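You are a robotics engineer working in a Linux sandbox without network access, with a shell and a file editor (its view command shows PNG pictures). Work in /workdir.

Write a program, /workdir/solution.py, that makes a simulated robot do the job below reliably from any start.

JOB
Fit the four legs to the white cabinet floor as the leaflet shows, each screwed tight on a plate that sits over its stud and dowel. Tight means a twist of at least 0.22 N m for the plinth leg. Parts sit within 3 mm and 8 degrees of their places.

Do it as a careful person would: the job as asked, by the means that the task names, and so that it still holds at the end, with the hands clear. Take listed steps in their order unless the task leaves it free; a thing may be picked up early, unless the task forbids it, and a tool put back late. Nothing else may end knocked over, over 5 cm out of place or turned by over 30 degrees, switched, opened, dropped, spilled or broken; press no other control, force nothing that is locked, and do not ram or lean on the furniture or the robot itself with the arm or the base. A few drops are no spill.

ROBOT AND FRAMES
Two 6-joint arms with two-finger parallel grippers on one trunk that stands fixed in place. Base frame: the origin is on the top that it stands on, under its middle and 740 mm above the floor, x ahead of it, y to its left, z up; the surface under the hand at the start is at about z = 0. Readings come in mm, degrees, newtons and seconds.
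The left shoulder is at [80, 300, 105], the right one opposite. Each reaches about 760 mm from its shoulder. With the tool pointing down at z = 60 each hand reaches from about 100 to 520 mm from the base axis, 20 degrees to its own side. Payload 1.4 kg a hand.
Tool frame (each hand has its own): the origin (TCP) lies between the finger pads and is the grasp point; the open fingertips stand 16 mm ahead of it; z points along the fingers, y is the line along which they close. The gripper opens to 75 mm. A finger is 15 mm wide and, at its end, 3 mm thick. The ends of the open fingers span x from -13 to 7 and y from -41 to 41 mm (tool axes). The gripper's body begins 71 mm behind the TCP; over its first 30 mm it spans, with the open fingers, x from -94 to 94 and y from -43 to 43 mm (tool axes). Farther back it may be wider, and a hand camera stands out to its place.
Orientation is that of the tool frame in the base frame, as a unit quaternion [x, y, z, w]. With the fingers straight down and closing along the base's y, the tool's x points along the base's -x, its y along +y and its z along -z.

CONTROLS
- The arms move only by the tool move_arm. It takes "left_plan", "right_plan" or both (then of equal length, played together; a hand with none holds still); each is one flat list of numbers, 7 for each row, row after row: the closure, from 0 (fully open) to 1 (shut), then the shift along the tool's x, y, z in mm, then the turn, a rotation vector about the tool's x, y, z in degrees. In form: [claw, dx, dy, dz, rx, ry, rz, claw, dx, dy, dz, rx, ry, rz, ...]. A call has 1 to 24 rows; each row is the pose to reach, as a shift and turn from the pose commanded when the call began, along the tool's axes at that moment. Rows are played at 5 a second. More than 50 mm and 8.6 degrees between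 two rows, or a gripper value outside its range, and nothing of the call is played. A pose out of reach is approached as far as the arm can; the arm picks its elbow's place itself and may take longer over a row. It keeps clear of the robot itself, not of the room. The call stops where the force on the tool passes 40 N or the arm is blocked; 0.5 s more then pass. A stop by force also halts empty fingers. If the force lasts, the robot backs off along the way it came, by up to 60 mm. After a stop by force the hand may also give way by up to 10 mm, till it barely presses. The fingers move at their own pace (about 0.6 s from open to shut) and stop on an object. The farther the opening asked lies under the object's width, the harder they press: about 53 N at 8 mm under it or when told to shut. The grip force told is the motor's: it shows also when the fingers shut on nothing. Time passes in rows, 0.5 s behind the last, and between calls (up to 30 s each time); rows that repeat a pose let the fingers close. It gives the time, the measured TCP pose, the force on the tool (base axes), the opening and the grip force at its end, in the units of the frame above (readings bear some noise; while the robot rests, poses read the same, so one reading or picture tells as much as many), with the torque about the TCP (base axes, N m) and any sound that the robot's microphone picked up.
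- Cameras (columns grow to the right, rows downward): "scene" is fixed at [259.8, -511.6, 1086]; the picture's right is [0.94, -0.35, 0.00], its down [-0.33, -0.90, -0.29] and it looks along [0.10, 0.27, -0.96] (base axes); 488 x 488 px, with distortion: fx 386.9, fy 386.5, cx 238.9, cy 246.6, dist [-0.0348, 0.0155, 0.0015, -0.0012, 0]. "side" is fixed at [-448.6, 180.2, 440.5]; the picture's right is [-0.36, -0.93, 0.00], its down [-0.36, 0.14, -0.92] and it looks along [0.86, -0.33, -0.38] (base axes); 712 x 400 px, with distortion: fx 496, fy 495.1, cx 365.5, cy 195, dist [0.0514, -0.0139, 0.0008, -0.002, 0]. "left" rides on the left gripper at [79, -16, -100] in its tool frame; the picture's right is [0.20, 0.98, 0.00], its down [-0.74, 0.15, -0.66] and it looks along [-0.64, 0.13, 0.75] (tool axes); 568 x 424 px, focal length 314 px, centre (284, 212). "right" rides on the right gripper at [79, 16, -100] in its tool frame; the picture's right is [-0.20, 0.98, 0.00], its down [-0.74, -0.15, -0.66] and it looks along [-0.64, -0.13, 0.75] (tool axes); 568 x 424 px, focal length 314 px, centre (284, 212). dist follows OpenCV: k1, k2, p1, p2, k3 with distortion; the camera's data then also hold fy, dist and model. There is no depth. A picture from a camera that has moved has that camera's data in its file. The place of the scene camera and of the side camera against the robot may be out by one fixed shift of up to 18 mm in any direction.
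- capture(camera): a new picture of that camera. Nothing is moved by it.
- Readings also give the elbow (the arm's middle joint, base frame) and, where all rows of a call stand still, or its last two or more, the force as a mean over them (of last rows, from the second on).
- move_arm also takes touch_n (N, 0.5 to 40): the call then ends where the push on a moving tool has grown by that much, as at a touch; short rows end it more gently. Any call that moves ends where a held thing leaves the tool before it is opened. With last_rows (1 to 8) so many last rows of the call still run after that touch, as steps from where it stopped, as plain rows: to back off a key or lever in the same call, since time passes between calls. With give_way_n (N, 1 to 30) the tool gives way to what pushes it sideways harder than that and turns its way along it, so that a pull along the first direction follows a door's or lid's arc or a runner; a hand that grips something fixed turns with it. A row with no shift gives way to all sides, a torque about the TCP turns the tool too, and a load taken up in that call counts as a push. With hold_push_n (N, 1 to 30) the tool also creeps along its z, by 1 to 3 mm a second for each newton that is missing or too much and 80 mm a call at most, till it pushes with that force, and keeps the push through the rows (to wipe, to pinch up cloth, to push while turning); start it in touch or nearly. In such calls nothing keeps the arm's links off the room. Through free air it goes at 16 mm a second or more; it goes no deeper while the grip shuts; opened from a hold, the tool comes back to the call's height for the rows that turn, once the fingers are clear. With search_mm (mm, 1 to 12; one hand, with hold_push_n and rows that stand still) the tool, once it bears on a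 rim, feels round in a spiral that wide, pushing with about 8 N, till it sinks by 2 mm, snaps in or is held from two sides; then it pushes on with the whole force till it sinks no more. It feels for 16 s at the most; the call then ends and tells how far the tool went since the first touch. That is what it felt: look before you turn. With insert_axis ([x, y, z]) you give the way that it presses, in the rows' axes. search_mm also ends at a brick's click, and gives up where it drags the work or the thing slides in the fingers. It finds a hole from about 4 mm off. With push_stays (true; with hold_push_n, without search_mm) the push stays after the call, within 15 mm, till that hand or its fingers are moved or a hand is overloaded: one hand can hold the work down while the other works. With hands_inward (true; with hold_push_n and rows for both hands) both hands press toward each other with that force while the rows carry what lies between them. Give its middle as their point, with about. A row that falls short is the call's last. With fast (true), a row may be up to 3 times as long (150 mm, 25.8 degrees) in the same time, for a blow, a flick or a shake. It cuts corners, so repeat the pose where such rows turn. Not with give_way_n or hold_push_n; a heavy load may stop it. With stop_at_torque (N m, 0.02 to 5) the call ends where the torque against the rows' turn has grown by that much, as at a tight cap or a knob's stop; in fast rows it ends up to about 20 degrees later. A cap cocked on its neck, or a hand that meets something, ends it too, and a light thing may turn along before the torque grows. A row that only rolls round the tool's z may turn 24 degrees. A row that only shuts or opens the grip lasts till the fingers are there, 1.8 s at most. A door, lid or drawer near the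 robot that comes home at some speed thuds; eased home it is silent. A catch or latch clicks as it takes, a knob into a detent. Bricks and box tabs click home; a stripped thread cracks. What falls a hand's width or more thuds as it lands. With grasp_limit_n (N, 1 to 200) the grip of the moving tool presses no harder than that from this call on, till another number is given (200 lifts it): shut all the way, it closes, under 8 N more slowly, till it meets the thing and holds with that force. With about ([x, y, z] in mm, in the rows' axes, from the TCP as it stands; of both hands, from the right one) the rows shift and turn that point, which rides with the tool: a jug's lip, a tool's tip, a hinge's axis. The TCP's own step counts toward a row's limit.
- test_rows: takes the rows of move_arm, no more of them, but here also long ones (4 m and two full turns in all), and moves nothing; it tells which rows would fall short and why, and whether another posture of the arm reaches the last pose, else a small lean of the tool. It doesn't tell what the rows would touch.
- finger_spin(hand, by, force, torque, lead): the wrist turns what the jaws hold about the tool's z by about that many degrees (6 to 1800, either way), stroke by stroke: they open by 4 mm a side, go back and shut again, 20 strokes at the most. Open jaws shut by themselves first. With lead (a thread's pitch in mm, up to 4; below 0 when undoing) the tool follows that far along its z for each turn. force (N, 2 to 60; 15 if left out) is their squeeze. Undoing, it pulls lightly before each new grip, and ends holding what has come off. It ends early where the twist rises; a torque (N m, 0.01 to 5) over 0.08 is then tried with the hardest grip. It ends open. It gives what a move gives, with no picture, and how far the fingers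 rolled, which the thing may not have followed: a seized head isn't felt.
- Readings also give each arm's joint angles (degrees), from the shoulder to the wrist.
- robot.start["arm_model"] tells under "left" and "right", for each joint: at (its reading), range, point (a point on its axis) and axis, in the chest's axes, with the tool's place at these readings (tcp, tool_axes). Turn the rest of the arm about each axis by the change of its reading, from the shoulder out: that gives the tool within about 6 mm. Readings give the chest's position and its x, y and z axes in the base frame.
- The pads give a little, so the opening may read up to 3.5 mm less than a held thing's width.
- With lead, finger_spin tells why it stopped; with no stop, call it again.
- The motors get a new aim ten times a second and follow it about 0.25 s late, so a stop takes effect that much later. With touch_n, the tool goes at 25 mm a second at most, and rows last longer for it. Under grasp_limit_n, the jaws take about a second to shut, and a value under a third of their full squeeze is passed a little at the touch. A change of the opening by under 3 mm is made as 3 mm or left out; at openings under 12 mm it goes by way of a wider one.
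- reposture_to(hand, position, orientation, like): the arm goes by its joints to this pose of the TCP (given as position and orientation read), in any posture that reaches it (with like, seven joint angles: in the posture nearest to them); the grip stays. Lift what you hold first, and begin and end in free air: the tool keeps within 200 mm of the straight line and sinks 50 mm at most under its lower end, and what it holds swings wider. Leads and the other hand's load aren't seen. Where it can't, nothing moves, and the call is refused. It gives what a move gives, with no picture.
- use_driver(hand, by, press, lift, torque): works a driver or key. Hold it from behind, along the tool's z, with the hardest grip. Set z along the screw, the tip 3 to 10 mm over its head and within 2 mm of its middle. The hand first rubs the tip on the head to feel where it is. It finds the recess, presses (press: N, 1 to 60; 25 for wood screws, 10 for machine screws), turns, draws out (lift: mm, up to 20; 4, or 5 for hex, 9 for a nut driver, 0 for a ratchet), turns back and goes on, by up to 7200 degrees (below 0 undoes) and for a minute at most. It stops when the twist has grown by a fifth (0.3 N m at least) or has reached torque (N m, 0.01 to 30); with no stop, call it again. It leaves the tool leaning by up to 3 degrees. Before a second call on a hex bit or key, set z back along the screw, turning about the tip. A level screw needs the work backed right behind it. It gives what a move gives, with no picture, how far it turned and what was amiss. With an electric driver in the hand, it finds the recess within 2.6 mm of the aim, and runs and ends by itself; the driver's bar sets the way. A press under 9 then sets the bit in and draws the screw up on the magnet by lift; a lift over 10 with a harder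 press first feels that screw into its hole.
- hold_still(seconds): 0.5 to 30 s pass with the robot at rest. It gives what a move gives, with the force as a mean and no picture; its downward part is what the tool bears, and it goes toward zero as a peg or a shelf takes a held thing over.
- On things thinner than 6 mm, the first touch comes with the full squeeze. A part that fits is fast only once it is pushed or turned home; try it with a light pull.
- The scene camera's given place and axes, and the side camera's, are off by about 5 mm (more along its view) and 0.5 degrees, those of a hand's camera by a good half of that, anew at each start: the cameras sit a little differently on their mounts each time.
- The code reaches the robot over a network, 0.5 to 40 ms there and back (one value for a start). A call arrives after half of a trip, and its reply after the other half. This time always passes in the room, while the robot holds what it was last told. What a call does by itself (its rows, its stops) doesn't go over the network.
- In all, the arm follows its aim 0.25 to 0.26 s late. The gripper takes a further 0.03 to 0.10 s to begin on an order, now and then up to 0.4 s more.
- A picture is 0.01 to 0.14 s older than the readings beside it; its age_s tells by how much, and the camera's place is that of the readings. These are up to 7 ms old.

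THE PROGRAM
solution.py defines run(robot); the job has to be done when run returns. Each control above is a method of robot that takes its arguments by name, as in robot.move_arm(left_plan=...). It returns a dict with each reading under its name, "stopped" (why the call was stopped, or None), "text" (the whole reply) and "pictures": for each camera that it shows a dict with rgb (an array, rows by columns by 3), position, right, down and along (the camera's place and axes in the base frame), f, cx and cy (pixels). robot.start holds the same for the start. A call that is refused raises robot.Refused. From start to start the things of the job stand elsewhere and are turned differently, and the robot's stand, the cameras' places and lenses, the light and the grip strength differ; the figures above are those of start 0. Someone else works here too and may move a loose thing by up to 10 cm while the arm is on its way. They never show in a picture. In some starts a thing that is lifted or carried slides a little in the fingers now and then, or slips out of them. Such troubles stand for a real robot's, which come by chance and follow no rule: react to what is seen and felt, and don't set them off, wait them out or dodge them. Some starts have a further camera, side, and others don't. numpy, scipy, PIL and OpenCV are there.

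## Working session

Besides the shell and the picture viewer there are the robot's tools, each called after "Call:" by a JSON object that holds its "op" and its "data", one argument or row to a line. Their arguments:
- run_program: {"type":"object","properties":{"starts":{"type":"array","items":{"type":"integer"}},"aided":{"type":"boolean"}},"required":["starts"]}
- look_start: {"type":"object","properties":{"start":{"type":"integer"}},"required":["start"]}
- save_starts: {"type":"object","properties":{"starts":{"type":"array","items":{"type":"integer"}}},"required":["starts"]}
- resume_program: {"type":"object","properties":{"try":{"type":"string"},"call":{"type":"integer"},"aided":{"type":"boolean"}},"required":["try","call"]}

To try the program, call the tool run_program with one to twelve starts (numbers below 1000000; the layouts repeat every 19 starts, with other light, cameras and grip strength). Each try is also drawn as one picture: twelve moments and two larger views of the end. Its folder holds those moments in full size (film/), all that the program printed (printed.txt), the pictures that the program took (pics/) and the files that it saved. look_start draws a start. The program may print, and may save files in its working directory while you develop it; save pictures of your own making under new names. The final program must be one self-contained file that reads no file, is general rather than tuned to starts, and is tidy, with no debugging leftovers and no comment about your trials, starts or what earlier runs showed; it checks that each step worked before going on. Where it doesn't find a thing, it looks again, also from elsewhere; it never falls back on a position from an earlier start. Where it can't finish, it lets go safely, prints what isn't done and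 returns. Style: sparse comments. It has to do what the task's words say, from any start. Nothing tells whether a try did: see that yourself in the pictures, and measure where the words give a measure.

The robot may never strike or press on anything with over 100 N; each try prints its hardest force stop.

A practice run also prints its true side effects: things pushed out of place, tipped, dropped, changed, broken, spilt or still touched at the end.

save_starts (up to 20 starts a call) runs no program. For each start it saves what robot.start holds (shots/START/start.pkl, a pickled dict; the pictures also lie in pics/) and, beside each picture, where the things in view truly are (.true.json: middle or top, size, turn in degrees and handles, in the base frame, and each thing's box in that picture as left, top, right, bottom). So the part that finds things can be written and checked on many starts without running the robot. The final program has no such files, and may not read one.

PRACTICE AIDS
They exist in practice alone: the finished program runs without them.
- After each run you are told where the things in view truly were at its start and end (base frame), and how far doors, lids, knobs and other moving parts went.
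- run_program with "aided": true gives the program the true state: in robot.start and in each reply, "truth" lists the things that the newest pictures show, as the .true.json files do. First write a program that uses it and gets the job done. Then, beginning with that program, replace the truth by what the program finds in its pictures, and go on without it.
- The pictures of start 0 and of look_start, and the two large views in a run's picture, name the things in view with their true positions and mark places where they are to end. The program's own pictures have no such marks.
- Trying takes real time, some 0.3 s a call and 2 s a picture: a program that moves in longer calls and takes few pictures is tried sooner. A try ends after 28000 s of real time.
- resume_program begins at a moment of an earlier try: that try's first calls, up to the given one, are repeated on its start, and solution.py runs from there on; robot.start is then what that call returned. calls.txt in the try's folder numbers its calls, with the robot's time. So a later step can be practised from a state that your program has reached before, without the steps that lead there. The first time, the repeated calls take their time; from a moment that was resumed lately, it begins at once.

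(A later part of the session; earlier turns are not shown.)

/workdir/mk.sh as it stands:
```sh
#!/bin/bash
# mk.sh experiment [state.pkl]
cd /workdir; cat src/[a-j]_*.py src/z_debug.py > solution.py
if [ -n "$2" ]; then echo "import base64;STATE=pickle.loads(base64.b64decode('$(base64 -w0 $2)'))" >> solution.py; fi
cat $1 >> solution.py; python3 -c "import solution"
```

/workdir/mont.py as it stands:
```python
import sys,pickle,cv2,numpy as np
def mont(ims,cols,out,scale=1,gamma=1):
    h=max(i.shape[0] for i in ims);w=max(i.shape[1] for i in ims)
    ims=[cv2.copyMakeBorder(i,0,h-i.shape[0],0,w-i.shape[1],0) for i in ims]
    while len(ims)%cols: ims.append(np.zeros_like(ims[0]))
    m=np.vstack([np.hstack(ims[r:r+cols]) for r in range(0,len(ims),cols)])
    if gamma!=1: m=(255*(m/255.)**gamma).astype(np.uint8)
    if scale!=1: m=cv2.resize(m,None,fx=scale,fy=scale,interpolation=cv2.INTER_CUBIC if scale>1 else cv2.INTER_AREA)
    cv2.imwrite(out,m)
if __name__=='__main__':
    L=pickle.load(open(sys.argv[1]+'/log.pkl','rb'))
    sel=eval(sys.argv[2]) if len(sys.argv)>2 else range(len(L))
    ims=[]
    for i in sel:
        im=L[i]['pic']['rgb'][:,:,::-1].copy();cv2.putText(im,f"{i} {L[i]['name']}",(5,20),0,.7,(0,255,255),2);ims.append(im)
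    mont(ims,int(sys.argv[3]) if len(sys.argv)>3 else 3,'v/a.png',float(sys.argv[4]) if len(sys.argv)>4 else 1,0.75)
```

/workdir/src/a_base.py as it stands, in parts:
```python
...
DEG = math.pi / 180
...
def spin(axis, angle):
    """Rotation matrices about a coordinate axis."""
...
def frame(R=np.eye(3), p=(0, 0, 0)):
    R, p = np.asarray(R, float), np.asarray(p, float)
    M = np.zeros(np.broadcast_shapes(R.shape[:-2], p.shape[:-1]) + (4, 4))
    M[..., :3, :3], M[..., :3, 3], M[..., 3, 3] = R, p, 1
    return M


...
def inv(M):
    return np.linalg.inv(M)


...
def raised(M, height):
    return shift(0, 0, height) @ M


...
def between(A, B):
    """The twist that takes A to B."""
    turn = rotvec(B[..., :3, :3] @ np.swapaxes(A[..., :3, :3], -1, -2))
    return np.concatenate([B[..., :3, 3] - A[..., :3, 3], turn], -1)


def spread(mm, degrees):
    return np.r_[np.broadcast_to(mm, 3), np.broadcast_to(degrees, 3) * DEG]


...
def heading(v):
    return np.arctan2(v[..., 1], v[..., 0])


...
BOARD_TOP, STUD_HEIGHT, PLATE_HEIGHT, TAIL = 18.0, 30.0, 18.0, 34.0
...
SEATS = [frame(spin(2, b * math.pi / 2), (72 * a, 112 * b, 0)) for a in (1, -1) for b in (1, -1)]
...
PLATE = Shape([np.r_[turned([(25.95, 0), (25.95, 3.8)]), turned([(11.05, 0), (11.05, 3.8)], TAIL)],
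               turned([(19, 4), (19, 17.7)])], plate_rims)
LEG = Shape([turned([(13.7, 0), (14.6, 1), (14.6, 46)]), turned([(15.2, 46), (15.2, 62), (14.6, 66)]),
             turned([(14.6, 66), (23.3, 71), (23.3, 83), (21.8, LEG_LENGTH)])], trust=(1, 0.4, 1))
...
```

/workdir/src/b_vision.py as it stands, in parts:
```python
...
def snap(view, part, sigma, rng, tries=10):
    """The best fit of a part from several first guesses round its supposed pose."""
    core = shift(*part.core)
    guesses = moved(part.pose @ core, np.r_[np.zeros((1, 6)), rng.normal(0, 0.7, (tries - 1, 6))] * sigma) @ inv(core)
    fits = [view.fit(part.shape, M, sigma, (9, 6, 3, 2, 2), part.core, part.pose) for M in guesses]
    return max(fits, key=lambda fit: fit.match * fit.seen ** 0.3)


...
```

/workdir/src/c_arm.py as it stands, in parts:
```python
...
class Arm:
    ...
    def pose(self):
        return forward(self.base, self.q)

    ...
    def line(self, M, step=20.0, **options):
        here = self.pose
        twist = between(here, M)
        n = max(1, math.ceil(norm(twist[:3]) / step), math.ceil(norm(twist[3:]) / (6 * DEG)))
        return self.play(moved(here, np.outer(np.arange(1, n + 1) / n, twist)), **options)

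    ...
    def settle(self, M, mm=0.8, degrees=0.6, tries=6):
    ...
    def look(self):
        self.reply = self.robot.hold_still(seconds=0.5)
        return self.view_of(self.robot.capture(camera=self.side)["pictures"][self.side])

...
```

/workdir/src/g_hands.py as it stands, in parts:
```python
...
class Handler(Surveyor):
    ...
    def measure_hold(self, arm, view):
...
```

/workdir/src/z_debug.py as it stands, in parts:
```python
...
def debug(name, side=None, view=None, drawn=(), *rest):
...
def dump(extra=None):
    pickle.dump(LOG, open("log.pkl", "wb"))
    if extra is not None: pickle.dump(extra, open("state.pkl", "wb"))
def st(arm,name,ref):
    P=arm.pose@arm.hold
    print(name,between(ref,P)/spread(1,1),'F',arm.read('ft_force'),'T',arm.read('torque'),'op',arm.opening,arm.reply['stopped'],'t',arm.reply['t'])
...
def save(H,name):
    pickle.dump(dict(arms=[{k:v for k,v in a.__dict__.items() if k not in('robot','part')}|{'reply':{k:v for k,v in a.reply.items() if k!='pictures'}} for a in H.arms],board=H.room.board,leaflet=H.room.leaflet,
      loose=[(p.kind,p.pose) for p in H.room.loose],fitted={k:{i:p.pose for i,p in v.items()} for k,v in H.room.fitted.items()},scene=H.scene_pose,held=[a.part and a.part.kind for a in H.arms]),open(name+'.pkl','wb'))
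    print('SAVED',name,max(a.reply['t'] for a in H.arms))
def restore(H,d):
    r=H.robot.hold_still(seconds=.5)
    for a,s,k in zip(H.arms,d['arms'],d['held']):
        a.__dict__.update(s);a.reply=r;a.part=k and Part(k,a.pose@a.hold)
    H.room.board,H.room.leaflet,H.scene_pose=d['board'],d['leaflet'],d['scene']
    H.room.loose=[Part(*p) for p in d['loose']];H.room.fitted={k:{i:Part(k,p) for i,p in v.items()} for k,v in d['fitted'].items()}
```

```bash
cd /workdir && cat src/c_arm.py src/d_room.py
```

```text
# ---------------------------------------------------------------- one arm

FULL_OPENING = 75.0
# What the readings miss: the base's shift, joint offsets, sag per N m of three joints, the camera's mount.
ERROR_GUESS = np.r_[np.zeros(9), np.array([0.06, 0.2, 0.15]) * DEG, np.zeros(6)]
ERROR_SPREAD = np.r_[15, 15, 1.5, np.full(6, 2.5 * DEG), np.array([0.06, 0.15, 0.2]) * DEG, spread(3, 0.3)]


def bend(errors, q):
    return errors[3:9] + gravity_torques(q) * np.r_[0, errors[9:12], 0, 0]


def whitener(fit, pivot, sigma):
    """Weights for a fitted pose that is also uncertain by sigma about the pivot."""
    lever = np.eye(6)
    lever[:3, 3:] = np.cross(np.eye(3), fit.pose[:3, 3] - pivot).T
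    cov = inv(fit.information / 6 + np.diag(spread(50, 10) ** -2)) + lever @ np.diag(sigma ** 2) @ lever.T
    return np.linalg.cholesky(inv(cov)).T


class Arm:
    """Poses and joint angles are true ones here, as far as the arm's errors are known."""

    def __init__(self, robot, side):
        self.robot, self.side, self.reply = robot, side, robot.start
        self.errors, self.board_sightings, self.finger_sightings = ERROR_GUESS, [], []
        self.calibrated = False
        self.gap = FULL_OPENING
        self.part, self.hold = None, None
        self.nominal_mount = camera_mount(side)

    def read(self, name):
        return np.asarray(self.reply[f"{self.side}_{name}"], float)

    @property
    def read_pose(self):
        return frame(Rotation.from_quat(self.read("orientation")).as_matrix(), self.read("position"))

    @property
    def read_q(self):
        return inverse(SHOULDER[self.side], self.read_pose)

    @property
    def base(self):
        return SHOULDER[self.side] + self.errors[:3]

    @property
    def q(self):
        q = self.read_q
        return q + bend(self.errors, q)

    @property
    def pose(self):
        return forward(self.base, self.q)

    @property
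    def mount(self):
        return moved(self.nominal_mount, self.errors[12:])

    @property
    def opening(self):
        return float(self.read("opening"))

    def as_read(self, q):
        return q - bend(self.errors, q - bend(self.errors, q))

    def solve(self, M):
        return inverse(self.base, M)

    def play_left(self, q):
        """The least angle that any joint has left before its limit."""
        q = self.as_read(q)
        return np.minimum(q - LOWER, UPPER - q).min(-1)

    def balls(self, q, opening=None, load=True):
        joints, M = skeleton(self.base, q)
        hand = hand_balls(self.side, self.opening if opening is None else opening)
        if load and self.part:
            hand = np.r_[hand, carried(self.hold, self.part.balls)]
        return np.concatenate([carried(M, hand), link_balls(joints, q)], -2)

    def hand_solids(self):
        body = grid((-96, 12), (-50, 50), (-68, -100))
        return [apply(self.pose, P) for P in finger_solids(self.opening) + [body]]

    def solids(self):
        links = solids_of(np.r_[[np.r_[self.base - 85 * UP, 45]], self.balls(self.q)[-10:]])
        hand = solids_of(carried(self.pose, hand_balls(self.side, self.opening)[-5:]))
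        return ([np.r_[a, b] for a, b in zip(links, links[1:])] + [np.vstack(hand[:2]), np.vstack(hand[2:])]
                + self.hand_solids() + [self.base + grid((-38, 38), (-102, 102), (-105, -101))])

    # moving

    def play(self, poses, gaps=None, **options):
        """Go through the poses. Rows count from the measured pose, so what the arm trails by is made up for."""
        gaps = np.broadcast_to(self.gap if gaps is None else gaps, len(poses))
        aims = forward(SHOULDER[self.side], self.as_read(self.solve(np.array(poses))))
        for i in range(0, len(aims), 24):
            self.send(inv(self.read_pose) @ aims[i:i + 24], gaps[i:i + 24], **options)
            if self.reply["stopped"]:
                return False
        return True

    def send(self, steps, gaps, **options):
        claws = np.clip(1 - np.asarray(gaps) / 75.6, 0, 1)
        rows = np.c_[claws, steps[:, :3, 3], rotvec(steps[:, :3, :3]) / DEG]
        self.reply = self.robot.move_arm(**{f"{self.side}_plan": rows.ravel().tolist()}, **options)
        self.gap = float(gaps[-1])

    def line(self, M, step=20.0, **options):
        here = self.pose
        twist = between(here, M)
        n = max(1, math.ceil(norm(twist[:3]) / step), math.ceil(norm(twist[3:]) / (6 * DEG)))
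        return self.play(moved(here, np.outer(np.arange(1, n + 1) / n, twist)), **options)

    def follow(self, corners, pace=1.0):
        """Go along straight lines between joint angles."""
        q = np.vstack([np.linspace(a, b, 200) for a, b in zip(corners, corners[1:])])
        poses = forward(self.base, q)
        steps = between(poses[:-1], poses[1:])
        run = np.r_[0, np.cumsum(np.maximum(norm(steps[:, :3]) / 42, norm(steps[:, 3:]) / (7 * DEG)))] / pace
        marks = np.linspace(0, run[-1], math.ceil(run[-1]) + 1)[1:]
        return not len(marks) or self.play(poses[np.minimum(np.searchsorted(run, marks), len(q) - 1)])

    def settle(self, M, mm=0.8, degrees=0.6, tries=6):
        for _ in range(tries):
            off = between(self.pose, M)
            if norm(off[:3]) < mm and norm(off[3:]) < degrees * DEG:
                break
            if not self.line(M):
                return False
        return norm(between(self.pose, M)[:3]) < 4 * mm + 2

    def set_gap(self, gap, **options):
        self.send(np.eye(4)[None], [gap], **options)

    # seeing

    def look(self):
        self.reply = self.robot.hold_still(seconds=0.5)
        return self.view_of(self.robot.capture(camera=self.side)["pictures"][self.side])

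    def view_of(self, picture):
        view = View(picture, self.pose @ self.mount)
        view.cover(self.hand_solids(), 5 if self.finger_sightings else 16)
        return view

    def sight_fingers(self, view):
        """Learn the camera's mount from the fingertips' outline."""
        tips = View(view.picture, self.mount)
        tips.covered[265:] = 1
        shape = Shape(finger_solids(self.opening)[:4])
        fit = tips.fit(shape, np.eye(4), spread(4, 0.3), (16, 10, 6, 3, 2, 2))
        if fit.match > 0.7:
            self.finger_sightings.append((inv(self.mount) @ fit.pose, whitener(fit, 0, spread(0.7, 2))))
            self.reckon()
        return fit

    def sight_board(self, view, fit, board):
        weights = whitener(fit, self.pose[:3, 3], spread(0.8, 0.25))
        self.board_sightings.append((self.read_q, inv(view.pose) @ fit.pose, weights, board))
        self.reckon()

    def misfits(self, errors):
        mount, out = moved(self.nominal_mount, errors[12:]), [(errors - ERROR_GUESS) / ERROR_SPREAD]
        if self.board_sightings:
            q, seen, weights, board = map(np.array, zip(*self.board_sightings))
            tool = forward(SHOULDER[self.side] + errors[:3], q + bend(errors, q))
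            out.append((weights @ between(board, tool @ mount @ seen)[..., None]).ravel())
        if self.finger_sightings:
            seen, weights = map(np.array, zip(*self.finger_sightings))
            out.append((weights @ between(np.eye(4), mount @ seen)[..., None]).ravel())
        return np.concatenate(out)

    def reckon(self):
        self.errors = least_squares(self.misfits, self.errors, x_scale=ERROR_SPREAD, loss="soft_l1", f_scale=2).x


# ---------------------------------------------------------------- keeping clear

CLUTTER = 28.0      # things lower than this are not looked for
TIP_BALLS = 14


def block(M, half, radius=0.0):
    """A box about M's origin, widened sideways by radius; a cylinder if it has no width of its own."""
    return inv(M), np.array(half, float), radius


def upright_cylinder(M, radius, low, high):
    return block(M @ shift(0, 0, (low + high) / 2), (0, 0, (high - low) / 2), radius)


def part_blocks(part):
    if part.kind == "leg":
        return [upright_cylinder(part.pose, 15, 0, 68), upright_cylinder(part.pose, 24, 68, LEG_LENGTH)]
    return [upright_cylinder(part.pose, 19, 0, PLATE_HEIGHT), block(part.pose @ shift(8, 0, 2), (14, 0, 2), 24)]


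def gaps_to(balls, blocks, limit=60.0):
    """Each ball's distance from the nearest block, up to a limit."""
    flat = balls.reshape(-1, 4).astype(np.float32)
    gaps = np.full(len(flat), limit, np.float32)
    for to_local, half, radius in blocks:
        to_local = to_local.astype(np.float32)
        beyond = np.abs(to_local[:3, :3] @ flat[:, :3].T + to_local[:3, 3:]) - half[:, None].astype(np.float32)
        near = np.flatnonzero(beyond.max(0) < flat[:, 3] + (radius + limit))
        x, y, z = np.maximum(beyond[:, near], 0)
        gaps[near] = np.minimum(gaps[near], np.hypot(np.maximum(np.hypot(x, y) - radius, 0), z) - flat[near, 3])
    return gaps.reshape(balls.shape[:-1])


class Room:
    """What is known of the things around the robot."""

    def __init__(self, arms, rng):
        self.arms, self.rng = arms, rng
        self.board = self.leaflet = None
        self.loose = []
        self.fitted = {"plate": {}, "leg": {}}

    def things(self):
        return self.loose + [part for parts in self.fitted.values() for part in parts.values()]

    def bare_seats(self):
        return [i for i in range(len(SEATS)) if i not in self.fitted["plate"]]

    def floor(self, xy):
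        local = apply(inv(self.board), np.concatenate([xy, 0 * xy[..., :1]], -1).reshape(-1, 3))
        return BOARD_TOP * (np.abs(local[:, :2]) < (110, 165)).all(1).reshape(np.shape(xy)[:-1])

    def on_bench(self, p):
        return (np.abs(point(inv(self.board), p)[:2]) < (420, 690)).all()

    def leaflet_solid(self):
        return apply(leaflet_face(self.leaflet), grid(*[(-size / 2, size / 2) for size in LEAFLET_SIZE[::-1]], [0]))

    def blocks(self, arm, without=(), other_arm=True):
        B = self.board
        blocks = [block(B @ shift(0, 0, -9), (110, 165, 9)),
                  block(B @ shift(1000, 0, 0), (510, 2000, 2000)), block(B @ shift(0, -1520, 0), (2000, 500, 2000)),
                  block(leaflet_face(self.leaflet) @ shift(0, 0, -60), (LEAFLET_SIZE[1] / 2, LEAFLET_SIZE[0] / 2, 64))]
        blocks += [block(B @ shift(0, y, -6), (36, 15, 12)) for y in (-180, 180)]
        blocks += [upright_cylinder(B @ S, 5, 0, STUD_HEIGHT) for S in SEATS]
        blocks += [upright_cylinder(B @ S @ shift(TAIL, 0, 0), 4, 0, 10) for S in SEATS]
        blocks += [b for part in self.things() if part not in without for b in part_blocks(part)]
        robot = [POST + np.r_[arm.errors[:3], 0]]
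        for other in self.arms:
            if other is not arm:
                blocks.append(upright_cylinder(frame(p=other.base), 55, -105, 60))
                if other_arm:
                    robot.append(other.balls(other.q)[[0, 1, 20, 21, 28, 34, 40, 41, *range(-10, 0)]] + (0, 0, 0, 15))
        return blocks + [upright_cylinder(frame(p=b[:3]), b[3], -0.8 * b[3], 0.8 * b[3]) for b in np.vstack(robot)]

    def clearance(self, arm, q, blocks):
        """How far the arm and its load keep from everything, low clutter included."""
        balls = arm.balls(q)
        hand = balls[..., :-10, :]
        own = gaps_to(hand, [upright_cylinder(frame(p=arm.base), 45, -105, 45)]).min(-1)
        return np.minimum(np.minimum(gaps_to(balls, blocks), balls[..., 2] - balls[..., 3] - CLUTTER).min(-1), own)

    def route(self, arm, goal, margin):
        """Corners of a free way to the goal's joint angles, or None."""
        blocks, start = self.blocks(arm), arm.q
        ends = self.clearance(arm, np.array([start, goal]), blocks)

        def free(corners):
            q = np.vstack([np.linspace(a, b, 2 + int(np.abs(b - a).max() / (2 * DEG)))
                           for a, b in zip(corners, corners[1:])])
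            run = np.r_[0, np.cumsum(norm(np.diff(forward(arm.base, q)[:, :3, 3], axis=0)))]
            needed = np.minimum(margin, np.minimum(ends[0] + 0.15 * run, ends[1] + 0.15 * (run[-1] - run)) - 3)
            return (self.clearance(arm, q, blocks) >= needed).all()

        if free([start, goal]):
            return [start, goal]
        for attempt in range(900):
            size = (6 + attempt / 8) * DEG
            lift = np.array([0, -1, 0.3, 0.5, 0, 0]) * size * self.rng.uniform(0.2, 1.3, (2, 1))
            along = np.sort(self.rng.uniform(0, 1, (2, 1)), 0) if attempt % 2 else np.array([[0], [1]])
            vias = start + (goal - start) * along + lift + self.rng.normal(0, 0.4 * size, (2, 6))
            corners = [start, *np.clip(vias, LOWER + 8 * DEG, UPPER - 8 * DEG), goal]
            if free(corners):
                return next((c for c in (corners[:2] + corners[3:], corners[:1] + corners[2:]) if free(c)), corners)
        return None
```

```bash
cd /workdir && cat src/e_look.py src/f_plan.py src/g_hands.py src/z_debug.py exp/e7.py
```

```text
# ---------------------------------------------------------------- finding things

FOLDED = np.array([0, -25, 100, 78, 0, 0]) * DEG


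class Surveyor:
    """Finds the things, moves the arms about, and calibrates them on the board."""

    def __init__(self, robot):
        self.robot, self.rng = robot, np.random.default_rng(0)
        self.arms = [Arm(robot, side) for side in SHOULDER]
        self.room = Room(self.arms, self.rng)
        self.scene_pose = None

    def go(self, arm, q, pace=1.0):
        for _ in range(3):
            corners = self.room.route(arm, q, 25 if arm.calibrated else 45)
            if corners is None:
                raise Failed(f"no free way for the {arm.side} arm")
            if arm.follow(corners, pace):
                return
        raise Failed(f"the {arm.side} arm was stopped on its way")

    def park(self, arm, turns=(100, 130, 70, 40, 0)):
        blocks = self.room.blocks(arm)
        for turn in turns:
            q = FOLDED + np.r_[turn * DEG * (1 if arm.side == "left" else -1), np.zeros(5)]
            if self.room.clearance(arm, q, blocks) > 50:
                if np.abs(arm.q - q).max() > 8 * DEG:
                    self.go(arm, q)
                return

    def scene_view(self, picture=None):
        view = View(picture or self.robot.capture(camera="scene")["pictures"]["scene"], self.scene_pose)
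        view.cover(solids_of(POST) + [P for arm in self.arms for P in arm.solids()], 4)
        return view

    def find_board(self, view):
        """Fix the board's place and the leaflet's, and set the scene camera right against the board."""
        seen = find_board(view)
        if seen is None:
            return False
        if self.room.board is None:
            self.room.board = frame(spin(2, heading(seen[:3, 0])), np.r_[seen[:2, 3], BOARD_TOP])
        self.scene_pose = view.pose = self.room.board @ inv(seen) @ view.pose
        self.room.leaflet = find_leaflet(view, self.room.board, self.rng)
        return True

    def survey(self, view):
        """Bring the list of loose parts up to date as far as the view shows them."""
        room = self.room
        view.cover([room.leaflet_solid()] + [P for parts in room.fitted.values() for p in parts.values()
                                             for P in p.solids()], 2)
        corners = apply(room.board, grid((-420, 420), (-690, 690), [0]))[:, :2]
        found = [part for part in find_parts(view, corners.min(0), corners.max(0), room.floor, False)
                 if room.on_bench(part.middle) and part.score > 0.3]
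        hidden = [part for part in room.loose if view.visible(np.vstack(part.solids())).mean() < 0.8
                  and all(part.distance(other) > 26 for other in found)]
        room.loose = found + hidden

    def sight_board(self, arm, view, doubt=1.0):
        """The board as this view shows it, or None. The arm learns from it."""
        room, M = self.room, self.room.board
        if doubt > 1:
            M = snap_board(view, M, doubt * spread((5, 5, 3), 0.7), arm.pose, self.rng)
        fit = view.fit(board_shape(room.bare_seats()), M, spread(6, 1.5), (12, 8, 4, 2, 2))
        debug("board", arm.side, view, [(board_shape(room.bare_seats()), fit.pose)], fit.match, fit.seen,
              between(room.board, fit.pose) / spread(1, 1))
        if fit.match < 0.75 or fit.seen < (0.4 if doubt > 1 else 0.12):
            return None
        arm.sight_board(view, fit, room.board)
        return fit.pose

    def board_viewpoints(self, arm, n=6000):
        """Free joint angles from which the hand's camera sees much of the board, and how much."""
        room, rng = self.room, self.rng
        R = (spin(2, heading(room.board[:3, 3] - arm.base) + rng.uniform(-0.7, 0.7, n))
             @ spin(1, math.pi - rng.uniform(-15, 60, n) * DEG) @ spin(0, rng.uniform(-0.5, 0.5, n))
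             @ spin(2, rng.uniform(-2, 2, n)))
        sight = R @ arm.mount[:3, :3] @ np.array([0, -0.25, 0.97])
        eye = room.board[:3, 3] + rng.normal(0, 30, (n, 3)) * (1, 1, 0) - sight * rng.uniform(230, 380, (n, 1))
        q = arm.solve(frame(R, eye - R @ arm.mount[:3, 3]))
        q = q[(arm.play_left(q) > 5 * DEG) & (sight[:, 2] < -0.55)]
        q = q[room.clearance(arm, q, room.blocks(arm)) > 45]
        X = apply(inv(forward(arm.base, q) @ arm.mount) @ room.board, rectangle_rim(110, 165, 20)[0])
        x, y = X[..., 0] / np.maximum(X[..., 2], 1), X[..., 1] / np.maximum(X[..., 2], 1)
        between_fingers = (np.abs(x + 0.05 * (1 if arm.side == "left" else -1)) < 0.22) & (y < 0.35)
        return q, ((np.abs(x) < 0.83) & (y > -0.6) & ((y < 0.25 * np.abs(x) - 0.15) | between_fingers)).mean(1)

    def calibrate(self, arm, views=7):
        q, share = self.board_viewpoints(arm)
        if len(q) < views:
            raise Failed(f"the {arm.side} hand cannot look at the board")
        good, used = share >= min(0.5, np.quantile(share, 0.7)), []
        q, share = q[good], share[good]
        for _ in range(2 * views):
            novelty = np.min([norm((q - u) * (1, 1, 1, 1, 1.5, 0.5)) for u in used] + [np.ones(len(q))], 0)
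            best = np.argmax(novelty + share - 0.15 * np.abs(q - arm.q).max(1))
            used.append(q[best])
            self.go(arm, q[best])
            view = arm.look()
            arm.sight_fingers(view)
            view = arm.view_of(view.picture)
            self.sight_board(arm, view, (5, 3, 2, 1.5, 1.5, 1.2, 1.2)[len(arm.board_sightings)])
            if len(arm.board_sightings) == views:
                arm.calibrated = True
                return
        raise Failed(f"the {arm.side} hand's camera does not find the board")


# ---------------------------------------------------------------- choosing grips

def grip(tilt, height, pad):
    """The tool's pose in a part's frame, leaning by tilt, with the pad's point on the part's axis at this height."""
    R = spin(1, math.pi - tilt)
    return frame(R, height * UP - R @ np.array(pad, float))


TILTS = {"plate": np.array([0, 10, 20, 30, 38, 43, 47, -10, -20, -30]) * DEG,
         "leg": np.array([0, 8, 16, 24, 32, 40, 47, 54, 61, 68, 82, 97, 110, 120, 128,
                          -8, -16, -45, -52, -60, -68, -82, -97, -110, -118]) * DEG}
TURNS = np.arange(24) * 15 * DEG
GRIPS = {kind: about_z(TURNS) @ np.array(grips)[:, None] for kind, grips in {
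    "plate": [grip(t, 7 + 6 * (math.cos(t) + abs(math.sin(t))), (0, 0, 9)) for t in TILTS["plate"]],
    "leg": [grip(t, FOOT_AT, (-2, 0, 4)) for t in TILTS["leg"]]}.items()}
WIDTH = {"plate": BOSS_WIDTH, "leg": FOOT_WIDTH}
APPROACH_GAP = {"plate": 62.0, "leg": 70.0}
LIFT, BACK_OFF = 36.0, 45.0
STEP_COST = 3.0


def backed_off(M, distance):
    """The tool drawn back and up, along the plane of its fingers."""
    y, z = M[..., :3, 1], M[..., :3, 2]
    away = UP - y * y[..., 2:] - 0.7 * z
    return frame(M[..., :3, :3], M[..., :3, 3] + distance * away / norm(away)[..., None])


def shortfall(value, least, ample):
    return np.where(value < least, np.inf, np.clip((ample - value) / (ample - least), 0, 1) ** 2)


def longest_run(ok):
    """First index and length of the longest stretch of true values round a circle."""
    best, length = (0, 0), 0
    for i in range(2 * len(ok)):
        length = min(length + 1, len(ok)) if ok[i % len(ok)] else 0
        best = max(best, ((i - length + 1) % len(ok), length), key=lambda run: run[1])
    return best


@dataclass
class Move:
    """One arm takes a part and puts it on a seat or, for another grip, on the board."""
    cost: float
    arm: Arm
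    part: Part
    take: np.ndarray
    put: np.ndarray
    target: np.ndarray
    seat: object = None


class Planner:
    def __init__(self, room):
        self.room = room

    def strain(self, arm, tools, gap, blocks, extras=()):
        """How awkward each tool pose is; infinite if it, or one of its extra poses, can't be had."""
        q = arm.solve(tools)
        play = np.min([arm.play_left(q)] + [arm.play_left(arm.solve(M)) + 1 * DEG for M in extras], 0)
        cost = shortfall(play, 3 * DEG, 14 * DEG)
        ok = np.isfinite(cost)
        balls = arm.balls(q[ok], gap, load=False)
        height = balls[..., 2] - balls[..., 3]
        gaps = np.minimum(gaps_to(balls, blocks, 25), height)
        own = gaps_to(balls[:, :-10], [upright_cylinder(frame(p=arm.base), 45, -105, 45)], 25)
        cost[ok] += (shortfall(gaps[:, :TIP_BALLS].min(1), 2, 8)
                     + 2 * shortfall(np.minimum(gaps[:, TIP_BALLS:].min(1), own.min(1)), 6, 22)
                     + 2 * shortfall(height[:, TIP_BALLS:].min(1), 6, CLUTTER + 8))
        return cost

    def grip_costs(self, arm, part, poses):
        """Cost by pose of the part, tilt and turn."""
        tools = np.asarray(poses)[:, None, None] @ GRIPS[part.kind]
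        blocks = self.room.blocks(arm, [part], other_arm=False)
        cost = self.strain(arm, tools, APPROACH_GAP[part.kind], blocks, [raised(tools, LIFT), backed_off(tools, BACK_OFF)])
        tilts = TILTS[part.kind][:, None]
        if part.kind == "plate":
            return cost + 0.6 * np.abs(tilts) + 0.25 * (1 + np.cos(TURNS))
        return cost + 3 * tools[..., 2, 1] ** 2 + 0.3 * (tilts < 0)

    def stroke_range(self, arm, part, pose, tilt):
        """Which turns of a grip are open for screwing a leg whose final pose this is."""
        tools = pose @ GRIPS["leg"][tilt]
        blocks = self.room.blocks(arm, [part], other_arm=False)
        return np.isfinite(self.strain(arm, tools, FOOT_WIDTH + 14, blocks, [raised(tools, 14)]))

    def goals(self, kind):
        room = self.room
        seats = [i for i in range(len(SEATS)) if i not in room.fitted[kind] and (kind == "plate" or i in room.fitted["plate"])]
        return seats, [raised(room.board @ SEATS[i], PLATE_HEIGHT if kind == "leg" else 0) for i in seats]

    def goal_costs(self, arm, part, poses):
        cost = self.grip_costs(arm, part, poses)
        if part.kind == "leg":
            for k, pose in enumerate(poses):
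                for t, tilt in enumerate(TILTS["leg"]):
                    first, length = longest_run(self.stroke_range(arm, part, pose, t)) if abs(tilt) < 35 * DEG else (0, 0)
                    within = (np.arange(len(TURNS)) - first) % len(TURNS) < length
                    cost[k, t] += np.where(within & (length > 4), 8 / max(length, 1) + 3 * abs(tilt), np.inf)
        return cost

    def stages(self, part):
        """Free places on the board where the part can be put down."""
        B, turns = self.room.board, np.arange(12) * 30 * DEG
        spots = apply(B, grid((-60, 0, 60), (-32, 32), [0]))
        poses = [(plate_flat if part.kind == "plate" else leg_lying)(p, turn, BOARD_TOP) for p in spots for turn in turns]
        if part.kind == "leg":
            poses += list(frame(p=apply(B, np.r_[grid((-70, 0, 70), (-40, 0, 40), [0]), grid([0], (-120, -80, 80, 120), [0])])))
        poses = np.array(poses)
        others = [b for other in self.room.things() if other is not part for b in part_blocks(other)]
        others += [upright_cylinder(B @ S, 5, 0, STUD_HEIGHT) for S in SEATS]
        return poses[gaps_to(carried(poses, part.balls), others).min(-1) > 12]

    def plan(self, part, arms):
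        """The first move of the easiest way to get the part onto a free seat, or None."""
        seats, goals = self.goals(part.kind)
        grips = GRIPS[part.kind]

        def by_grip(cost):
            """A leg is round, so the turn may differ between taking and putting it."""
            return cost.min(-1) if part.kind == "leg" else cost.reshape(len(cost), -1)

        def best_move(arm, there, poses, values, seats):
            total = by_grip(here[arm]) + by_grip(there) + values[:, None]
            k, g = np.unravel_index(total.argmin(), total.shape)
            if part.kind == "leg":
                take, put = grips[g, here[arm][0, g].argmin()], grips[g, there[k, g].argmin()]
            else:
                take = put = grips.reshape(-1, 4, 4)[g]
            return Move(total[k, g] + STEP_COST, arm, part, take, put, poses[k], seats and seats[k])

        extra = {arm: 0 if arm.calibrated else 1.0 for arm in arms}
        here = {arm: self.grip_costs(arm, part, [part.pose]) + extra[arm] for arm in arms}
        at_goal = {arm: self.goal_costs(arm, part, goals) + extra[arm] for arm in arms}
        moves = [best_move(arm, at_goal[arm], goals, np.zeros(len(goals)), seats) for arm in arms]
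        if min(move.cost for move in moves) > 2 * STEP_COST + 1:
            stages = self.stages(part)
            at_stage = {arm: self.grip_costs(arm, part, stages) for arm in arms}
            values = np.full(len(stages), np.inf)
            for _ in range(2):
                onward = {arm: np.minimum(by_grip(at_goal[arm]).min(0), (by_grip(at_stage[arm]) + values[:, None]).min(0))
                          for arm in arms}
                values = STEP_COST + np.min([(by_grip(at_stage[arm]) + onward[arm]).min(1) for arm in arms], 0)
            moves += [best_move(arm, at_stage[arm], stages, values, None) for arm in arms]
        move = min(moves, key=lambda move: move.cost)
        return move if np.isfinite(move.cost) else None


# ---------------------------------------------------------------- handling the parts

class Lost(Failed):
    """A part is not where it was thought to be."""


class Handler(Surveyor):
    def __init__(self, robot):
        super().__init__(robot)
        self.planner = Planner(self.room)

    def go_to(self, arm, M, pace=1.0):
        q = arm.solve(M)
        if arm.play_left(q) < 0:
            raise Failed(f"the {arm.side} arm does not reach")
        self.go(arm, q, pace)

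    def locate(self, view, part):
        """Measure a loose part from close by."""
        sigma = spread((6, 6, 1.5), (1, 1, 8)) if part.upright else spread((6, 6, 4), (5, 5, 8))
        found = find_parts(view, part.middle[:2] - 30, part.middle[:2] + 30, self.room.floor, True)
        fits = [snap(view, guess, sigma, self.rng) for guess in [part] + found if guess.kind == part.kind]
        fit = max(fits, key=lambda fit: fit.match * fit.seen ** 0.3)
        debug("locate", None, None, (), [(round(f.match, 2), round(f.seen, 2)) for f in fits])
        return fit.pose if fit.match > 0.55 and fit.seen > 0.4 else None

    def take(self, move):
        arm, part = move.arm, move.part
        arm.gap = APPROACH_GAP[part.kind]
        self.go_to(arm, backed_off(part.pose @ move.take, BACK_OFF))
        view = arm.look()
        pose = self.locate(view, part)
        debug("take", arm.side, view, [(part.shape, pose if pose is not None else part.pose)],
              None if pose is None else between(part.pose, pose) / spread(1, 1), None if pose is None else (pose[2, 3], pose[2, 2]))
        if pose is None:
            raise Lost(f"the {part.kind} is not there")
        part.pose = rested(part, pose)
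        tool = part.pose @ move.take
        arm.line(backed_off(tool, 18))
        arm.settle(backed_off(tool, 14), 2, 1)
        arm.line(tool, 8)
        arm.settle(tool, 1.2, 1, 3)
        before = arm.pose
        arm.set_gap(0)
        debug("grip", arm.side, None, (), arm.opening, arm.read("grasp_force"), between(tool, before) / spread(1, 1), between(tool, arm.pose) / spread(1, 1), arm.read("ft_force"))
        self.room.loose.remove(part)
        arm.part, arm.hold = part, inv(move.take)
        arm.line(raised(arm.pose, LIFT), 12)

    def measure_hold(self, arm, view):
        part = arm.part
        part.pose = arm.pose @ arm.hold
        fit = snap(view, part, spread(3, 5), self.rng)
        hold = inv(arm.pose) @ fit.pose
        debug("hold", arm.side, view, [(part.shape, fit.pose)], fit.match, fit.seen, point(hold, part.core) - point(arm.hold, part.core),
              between(arm.hold, hold)[3:] / DEG, arm.opening)
        if fit.match > 0.5:
            arm.hold = hold
        return fit


def rested(part, pose):
    """The pose with the freedoms put right that the part's rest or roundness settles."""
    if part.kind == "plate":
        return frame(spin(2, heading(pose[:3, 0])), pose[:3, 3])
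    middle, z = point(pose, (0, 0, FOOT_AT)), pose[:3, 2]
    if z[2] > 0.9:
        return frame(part.pose[:3, :3], middle - FOOT_AT * UP)
    return frame(spin(2, heading(z)) @ spin(1, math.acos(z[2])), middle - FOOT_AT * z)


import pickle, time
np.set_printoptions(precision=2, suppress=True, linewidth=170)
LOG = []
def debug(name, side=None, view=None, drawn=(), *rest):
    n = ""
    if view is not None:
        n = len(LOG)
        im = view.picture["rgb"][:, :, ::-1].copy()
        im = cv2.resize((255 * (im / 255.0) ** 0.75).astype(np.uint8), None, fx=2, fy=2, interpolation=cv2.INTER_CUBIC)
        for shape, M in drawn:
            P = view.outline(shape, M)[0]
            if len(P):
                for u, s in zip(view.project(P), view.visible(P)):
                    if np.abs(u).max() < 5000:
                        cv2.circle(im, tuple(((u * 2 + 0.5) * 16).astype(int)), 14, (0, 0, 255) if s else (255, 160, 0), -1, cv2.LINE_AA, 4)
        cv2.putText(im, f"{n} {name}", (8, 34), 0, 1.2, (0, 255, 255), 3)
        cv2.imwrite(f"d{n:03d}.jpg", im, [1, 85])
        LOG.append(dict(name=name, side=side, pic={k: (cv2.imencode(".png", v)[1] if k == "rgb" else v) for k, v in view.picture.items()},
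                        pose=view.pose.copy(), covered=cv2.imencode(".png", view.covered)[1], drawn=[M for _, M in drawn]))
    print(n, name, side or "", *[f"{x:.2f}" if isinstance(x, float) else x for x in rest], flush=True)
def dump(extra=None):
    pickle.dump(LOG, open("log.pkl", "wb"))
    if extra is not None: pickle.dump(extra, open("state.pkl", "wb"))
def st(arm,name,ref):
    P=arm.pose@arm.hold
    print(name,between(ref,P)/spread(1,1),'F',arm.read('ft_force'),'T',arm.read('torque'),'op',arm.opening,arm.reply['stopped'],'t',arm.reply['t'])
def words(arm): print('   >>',[l for l in arm.reply['text'].split('\n') if not l.startswith(('left_','right_','chest','t:'))])
def save(H,name):
    pickle.dump(dict(arms=[{k:v for k,v in a.__dict__.items() if k not in('robot','part')}|{'reply':{k:v for k,v in a.reply.items() if k!='pictures'}} for a in H.arms],board=H.room.board,leaflet=H.room.leaflet,
      loose=[(p.kind,p.pose) for p in H.room.loose],fitted={k:{i:p.pose for i,p in v.items()} for k,v in H.room.fitted.items()},scene=H.scene_pose,held=[a.part and a.part.kind for a in H.arms]),open(name+'.pkl','wb'))
    print('SAVED',name,max(a.reply['t'] for a in H.arms))
def restore(H,d):
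    r=H.robot.hold_still(seconds=.5)
    for a,s,k in zip(H.arms,d['arms'],d['held']):
        a.__dict__.update(s);a.reply=r;a.part=k and Part(k,a.pose@a.hold)
    H.room.board,H.room.leaflet,H.scene_pose=d['board'],d['leaflet'],d['scene']
    H.room.loose=[Part(*p) for p in d['loose']];H.room.fitted={k:{i:Part(k,p) for i,p in v.items()} for k,v in d['fitted'].items()}

def run(robot):
  H=Handler(robot);room=H.room;restore(H,STATE);a=H.arms[1]
  try:
    m=min((m for m in (H.planner.plan(p,[a]) for p in room.loose if p.kind=='leg') if m),key=lambda m:m.cost)
    H.take(m);part=m.part;v=a.look();H.measure_hold(a,v)
    H.go_to(a,raised(m.target,30)@m.put);v=a.look();H.measure_hold(a,v);save(H,'l0')
    tgt=m.target@m.put@inv(m.take)
    a.settle(raised(tgt,8)@inv(a.hold),1.5,1)
    for h in (4,1,-1):
        a.line(raised(tgt,h)@inv(a.hold));st(a,f'h{h}',tgt)
    a.set_gap(70);part.pose=m.target;a.part=None;room.loose.append(part);a.line(backed_off(a.pose,45))
    v=a.look();f=refine(v,part,True,(8,4,2,2));debug('after',a.side,v,[(LEG,f.pose)],f.match,between(part.pose,f.pose)/spread(1,1))
    save(H,'l1')
    m=H.planner.plan(part,[a]);print(m.cost,m.take,m.target,m.seat)
    H.take(m);H.go_to(a,raised(m.target,26)@m.put)
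    v=a.look();H.measure_hold(a,v);save(H,'l2')
  finally: dump()
```

```bash
cd /workdir && ls runs/009_start9 runs/009_start9/film; tail -25 runs/009_start9/calls.txt | cut -c1-200; cat runs/009_start9/printed.txt; cat dm.py exp/lib.py exp/e6.py; python3 dm.py runs/009_start9 "[0,1,2,3,4,5]" 3 0.5
```

```text
runs/009_start9:
calls.txt
d000.jpg
d001.jpg
d002.jpg
d003.jpg
d004.jpg
d005.jpg
film
film.png
l0.pkl
l1.pkl
l2.pkl
log.pkl
pics
printed.txt
solution.py

runs/009_start9/film:
00_0s.png
01_15s.png
02_27s.png
03_40s.png
04_51s.png
05_61s.png
06_70s.png
07_82s.png
08_93s.png
09_110s.png
10_124s.png
11_138s.png
100 112.0 s capture
101 117.6 s move_arm
102 118.6 s hold_still
103 118.6 s capture
104 119.7 s move_arm
105 120.4 s move_arm
106 121.1 s move_arm
107 122.0 s move_arm
108 122.7 s move_arm
109 123.4 s move_arm
110 124.3 s move_arm
111 125.5 s move_arm
112 126.5 s hold_still
113 126.5 s capture
114 129.3 s move_arm
115 130.4 s hold_still
116 130.4 s capture
117 131.5 s move_arm
118 132.2 s move_arm
119 133.1 s move_arm
120 134.6 s move_arm
121 135.7 s move_arm
122 136.6 s move_arm
123 137.7 s hold_still
124 137.7 s capture
 locate  [(0.94, 0.9)]
0 take right [ 2.41 -3.15  1.78  0.02 -1.03 -0.48] (np.float64(16.54045153952666), np.float64(0.1190680389242388))
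 grip right 47.00 53.0 [-0.05 -0.37  0.78  0.13  0.13  0.2 ] [ 1.   -0.36  0.83 -0.04 -0.09  0.24] [ 0.  -0.3  2. ]
1 hold right 0.97 0.67 [ 1.58  0.03 -0.19] [ 0.89 -1.12 -0.32] 47.00
2 hold right 0.95 0.67 [-0.42 -0.11  0.3 ] [-0.15 -1.1  -0.43] 47.00
SAVED l0 118.6
h4 [-0.98  0.38  5.45  0.09  0.09 -0.1 ] F [-1.2 -5.2 -3.7] T [ 0.06 -0.01  0.07] op 47.0 None t 122.0
h1 [ 0.35  1.34  2.37  0.29 -0.01 -0.  ] F [0.3 2.9 1. ] T [-0.07  0.06  0.07] op 47.0 None t 122.7
h-1 [ 1.34  0.53  0.89  0.22 -0.15  0.08] F [0.3 0.8 0.2] T [-0.05  0.05 -0.02] op 47.0 None t 123.4
3 after right 0.89 [-0.63  0.93  1.14  0.02 -0.91  0.44]
SAVED l1 126.5
4.0248371131772975 [[-0.7  -0.71  0.1  -1.79]
 [-0.7   0.71  0.1  -1.79]
 [-0.14  0.   -0.99 80.68]
 [ 0.    0.    0.    1.  ]] [[  0.     1.     0.   231.47]
 [ -1.     0.     0.   -84.12]
 [  0.     0.     1.    36.  ]
 [  0.     0.     0.     1.  ]] 3
 locate  [(0.87, 1.0)]
4 take right [ 1.05 -1.    1.63 -0.    0.05 -5.57] (np.float64(19.62729825227477), np.float64(0.9999995686959332))
 grip right 47.00 53.0 [ 0.02  0.25  0.3   0.03 -0.06  0.03] [-0.56 -0.16 -1.23  0.09  0.09  0.09] [ 0.7 -0.1  1. ]
5 hold right 0.95 0.71 [-0.18  0.42 -0.9 ] [ 0.21 -0.12  1.09] 47.00
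SAVED l2 137.7
import sys,cv2,glob
from mont import mont
ims=[cv2.imread(f'{sys.argv[1]}/d{i:03d}.jpg') for i in eval(sys.argv[2])]
ims=[i for i in ims if i is not None]
mont(ims,int(sys.argv[3]) if len(sys.argv)>3 else 3,'v/a.png',float(sys.argv[4]) if len(sys.argv)>4 else .5)
import sys,pickle,json,time,os,glob;sys.path.insert(0,'/workdir')
exec(''.join(open(f).read() for f in sorted(glob.glob('/workdir/src/[a-j]_*.py')))+open('/workdir/src/z_debug.py').read())
from mont import mont
def load(run):
    L=pickle.load(open(f'/workdir/runs/{run}/log.pkl','rb'))
    return L
def view_at(e):
    p=dict(e['pic']);p['rgb']=cv2.imdecode(p['rgb'],1);v=View(p,e['pose'].copy());v.covered=cv2.imdecode(e['covered'],0);return v
def draw(view,drawn,text=''):
    im = view.picture["rgb"][:, :, ::-1].copy()
    im = cv2.resize((255 * (im / 255.0) ** 0.75).astype(np.uint8), None, fx=2, fy=2, interpolation=cv2.INTER_CUBIC)
    for shape, M in drawn:
        P = view.outline(shape, M)[0]
        if len(P):
            for u, s in zip(view.project(P), view.visible(P)):
                if np.abs(u).max() < 5000: cv2.circle(im, tuple(((u * 2 + 0.5) * 16).astype(int)), 20, (0, 0, 255) if s else (255, 160, 0), -1, cv2.LINE_AA, 4)
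    cv2.putText(im, text, (8, 34), 0, 1.2, (0, 255, 255), 3);return im

def st(arm,name,ref):
    P=arm.pose@arm.hold
    print(name,between(ref,P)/spread(1,1),'F',arm.read('ft_force'),'T',arm.read('torque'),'op',arm.opening,arm.reply['stopped'],'t',arm.reply['t'])
def words(arm): print('   >>',[l for l in arm.reply['text'].split('\n') if not l.startswith(('left_','right_','chest','t:'))])
def save(H,name):
    pickle.dump(dict(arms=[{k:v for k,v in a.__dict__.items() if k not in('robot','reply','part')} for a in H.arms],board=H.room.board,leaflet=H.room.leaflet,
      loose=[(p.kind,p.pose) for p in H.room.loose],fitted={k:{i:p.pose for i,p in v.items()} for k,v in H.room.fitted.items()},scene=H.scene_pose,held=[a.part and a.part.kind for a in H.arms]),open(name+'.pkl','wb'))
    print('SAVED',name,max(a.reply['t'] for a in H.arms))
def run(robot):
  H=Handler(robot);room=H.room
  try:
    v=H.scene_view(robot.start['pictures']['scene']);H.find_board(v);H.survey(v)
    for a in H.arms: H.park(a)
    v=H.scene_view();H.find_board(v);H.survey(v)
    a=H.arms[1];H.calibrate(a);save(H,'s0')
    for n in range(2):
        m=min((m for m in (H.planner.plan(p,[a]) for p in room.loose if p.kind=='plate') if m),key=lambda m:m.cost)
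        H.take(m);part=m.part
        H.go_to(a,raised(m.target,STUD_HEIGHT+14)@inv(a.hold))
        v=a.look();H.measure_hold(a,v);v.cover([apply(a.pose@a.hold,P) for P in part.shape.solids],4)
        pose0=a.pose;B=H.sight_board(a,v);B=room.board if B is None else a.pose@inv(pose0)@B
        seat=B@SEATS[m.seat];print('local',between(m.target,seat)/spread(1,1))
        seat=frame(m.target[:3,:3],seat[:3,3])
        a.settle(raised(seat,STUD_HEIGHT+3)@inv(a.hold));st(a,'above',seat)
        v=a.look();debug('above',a.side,v,[(PLATE,a.pose@a.hold),(board_shape(),B)]);save(H,f'p{n}')
        for h in (30,27,24,20,16,12,9,6,3,1,-1):
            a.line(raised(seat,h)@inv(a.hold));st(a,f'h{h}',seat)
            if (a.pose@a.hold)[2,3]-seat[2,3]>h+4 or a.reply['stopped']: break
        v=a.look();debug('down',a.side,v,[(PLATE,a.pose@a.hold),(board_shape(),B)])
        a.set_gap(56);a.part=None;part.pose=m.target;room.fitted['plate'][m.seat]=part
        a.line(backed_off(a.pose,45));v=a.look();f=refine(v,part,True,(8,4,2,2));debug('after',a.side,v,[(PLATE,f.pose)],f.match,between(seat,f.pose)/spread(1,1))
    save(H,'s1')
    m=min((m for m in (H.planner.plan(p,[a]) for p in room.loose if p.kind=='leg') if m),key=lambda m:m.cost)
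    print(m.cost,m.take,m.target,m.seat)
    H.take(m);part=m.part;v=a.look();H.measure_hold(a,v)
    H.go_to(a,raised(m.target,30)@m.put);v=a.look();H.measure_hold(a,v);save(H,'l0')
    tgt=m.target@m.put@inv(m.take)
    a.settle(raised(tgt,8)@inv(a.hold),1.5,1)
    for h in (4,1,-1):
        a.line(raised(tgt,h)@inv(a.hold));st(a,f'h{h}',tgt)
    a.set_gap(70);part.pose=m.target;a.part=None;room.loose.append(part);a.line(backed_off(a.pose,45))
    v=a.look();f=refine(v,part,True,(8,4,2,2));debug('after',a.side,v,[(LEG,f.pose)],f.match,between(part.pose,f.pose)/spread(1,1))
    save(H,'l1')
    m=H.planner.plan(part,[a]);print(m.cost,m.take,m.target,m.seat)
    H.take(m);H.go_to(a,raised(m.target,26)@m.put)
    v=a.look();H.measure_hold(a,v);save(H,'l2')
  finally: dump()
```

View /workdir/v/a.png

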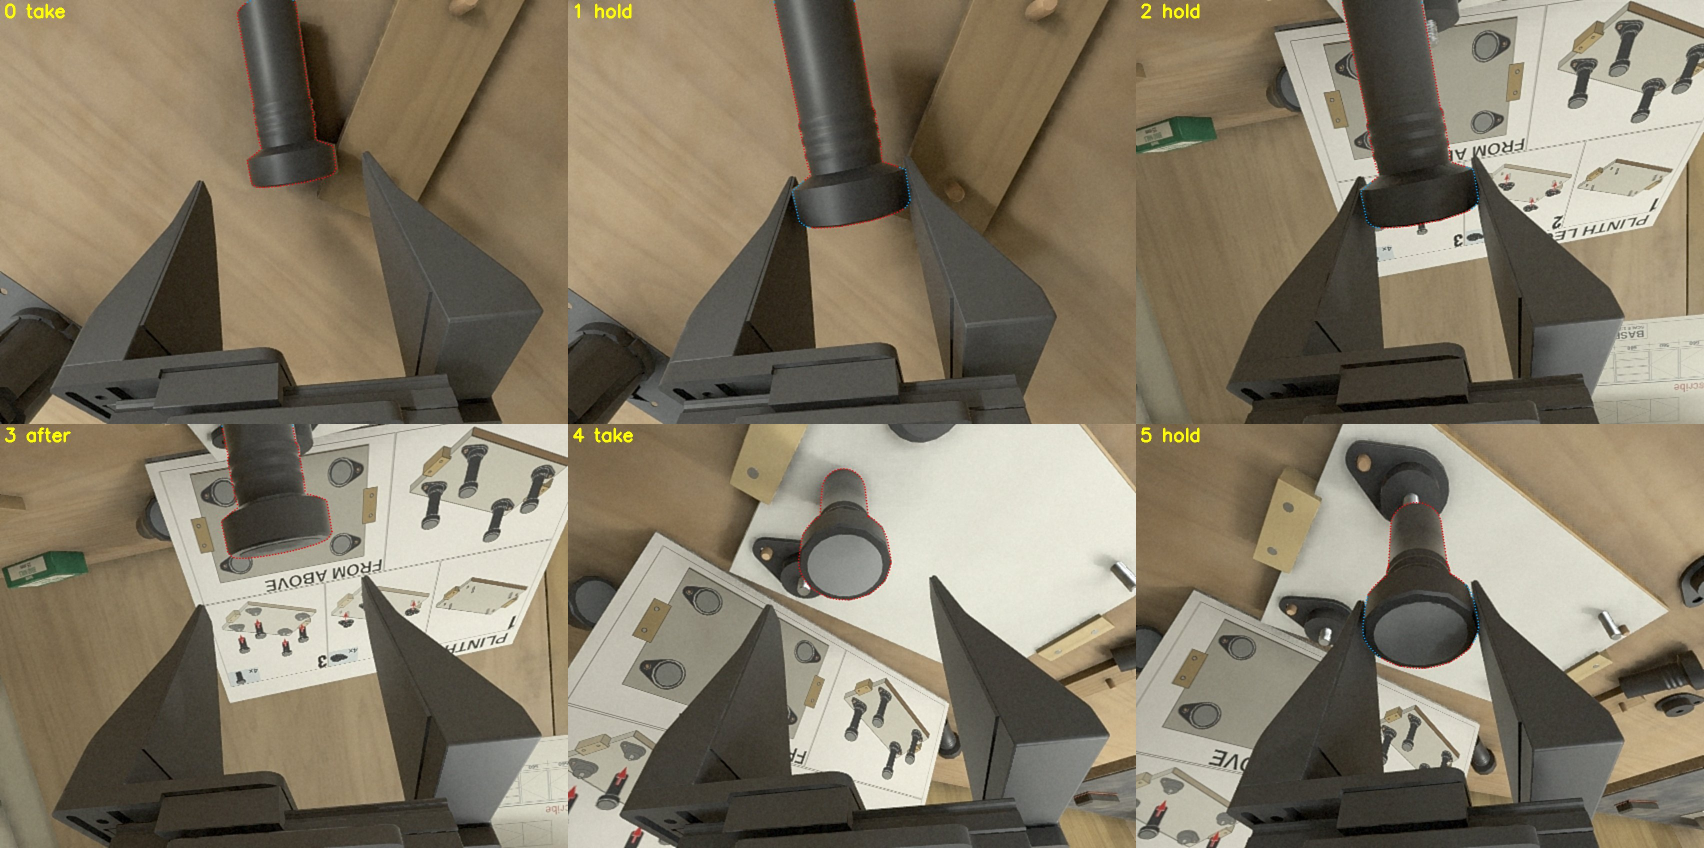

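```bash
cd /workdir && cat > exp/e8.py <<'EOF'

def run(robot):
  H=Handler(robot);room=H.room;restore(H,STATE);a=H.arms[1];part=a.part
  try:
    goal=raised(room.board@SEATS[3],PLATE_HEIGHT)
    v=a.look();H.measure_hold(a,v)
    now=a.pose@a.hold
    goal=frame(spin(2,heading(now[:3,0])),goal[:3,3])
    print('q',a.q/DEG)
    a.settle(raised(goal,16)@inv(a.hold));st(a,'above',goal)
    v=a.look();debug('above',a.side,v,[(LEG,a.pose@a.hold),(PLATE,room.board@SEATS[3])])
    for h in (13,11,9,7,5,3,1):
        a.line(raised(goal,h)@inv(a.hold));st(a,f'h{h}',goal)
        if (a.pose@a.hold)[2,3]-goal[2,3]>h+4 or a.reply['stopped']: break
    v=a.look();H.measure_hold(a,v);st(a,'down',goal);save(H,'m0')
    a.reply=robot.finger_spin(hand='right',by=360,force=20,torque=0.3,lead=1.5);st(a,'spin',goal);print(a.reply['text'])
    v=a.look();part.pose=raised(goal,8);f=snap(v,part,spread(4,4),H.rng);debug('after',a.side,v,[(LEG,f.pose)],f.match,between(goal,f.pose)/spread(1,1))
    save(H,'m1')
  finally: dump()
EOF
./mk.sh exp/e8.py runs/009_start9/l2.pkl
```

```text
(no output)
```

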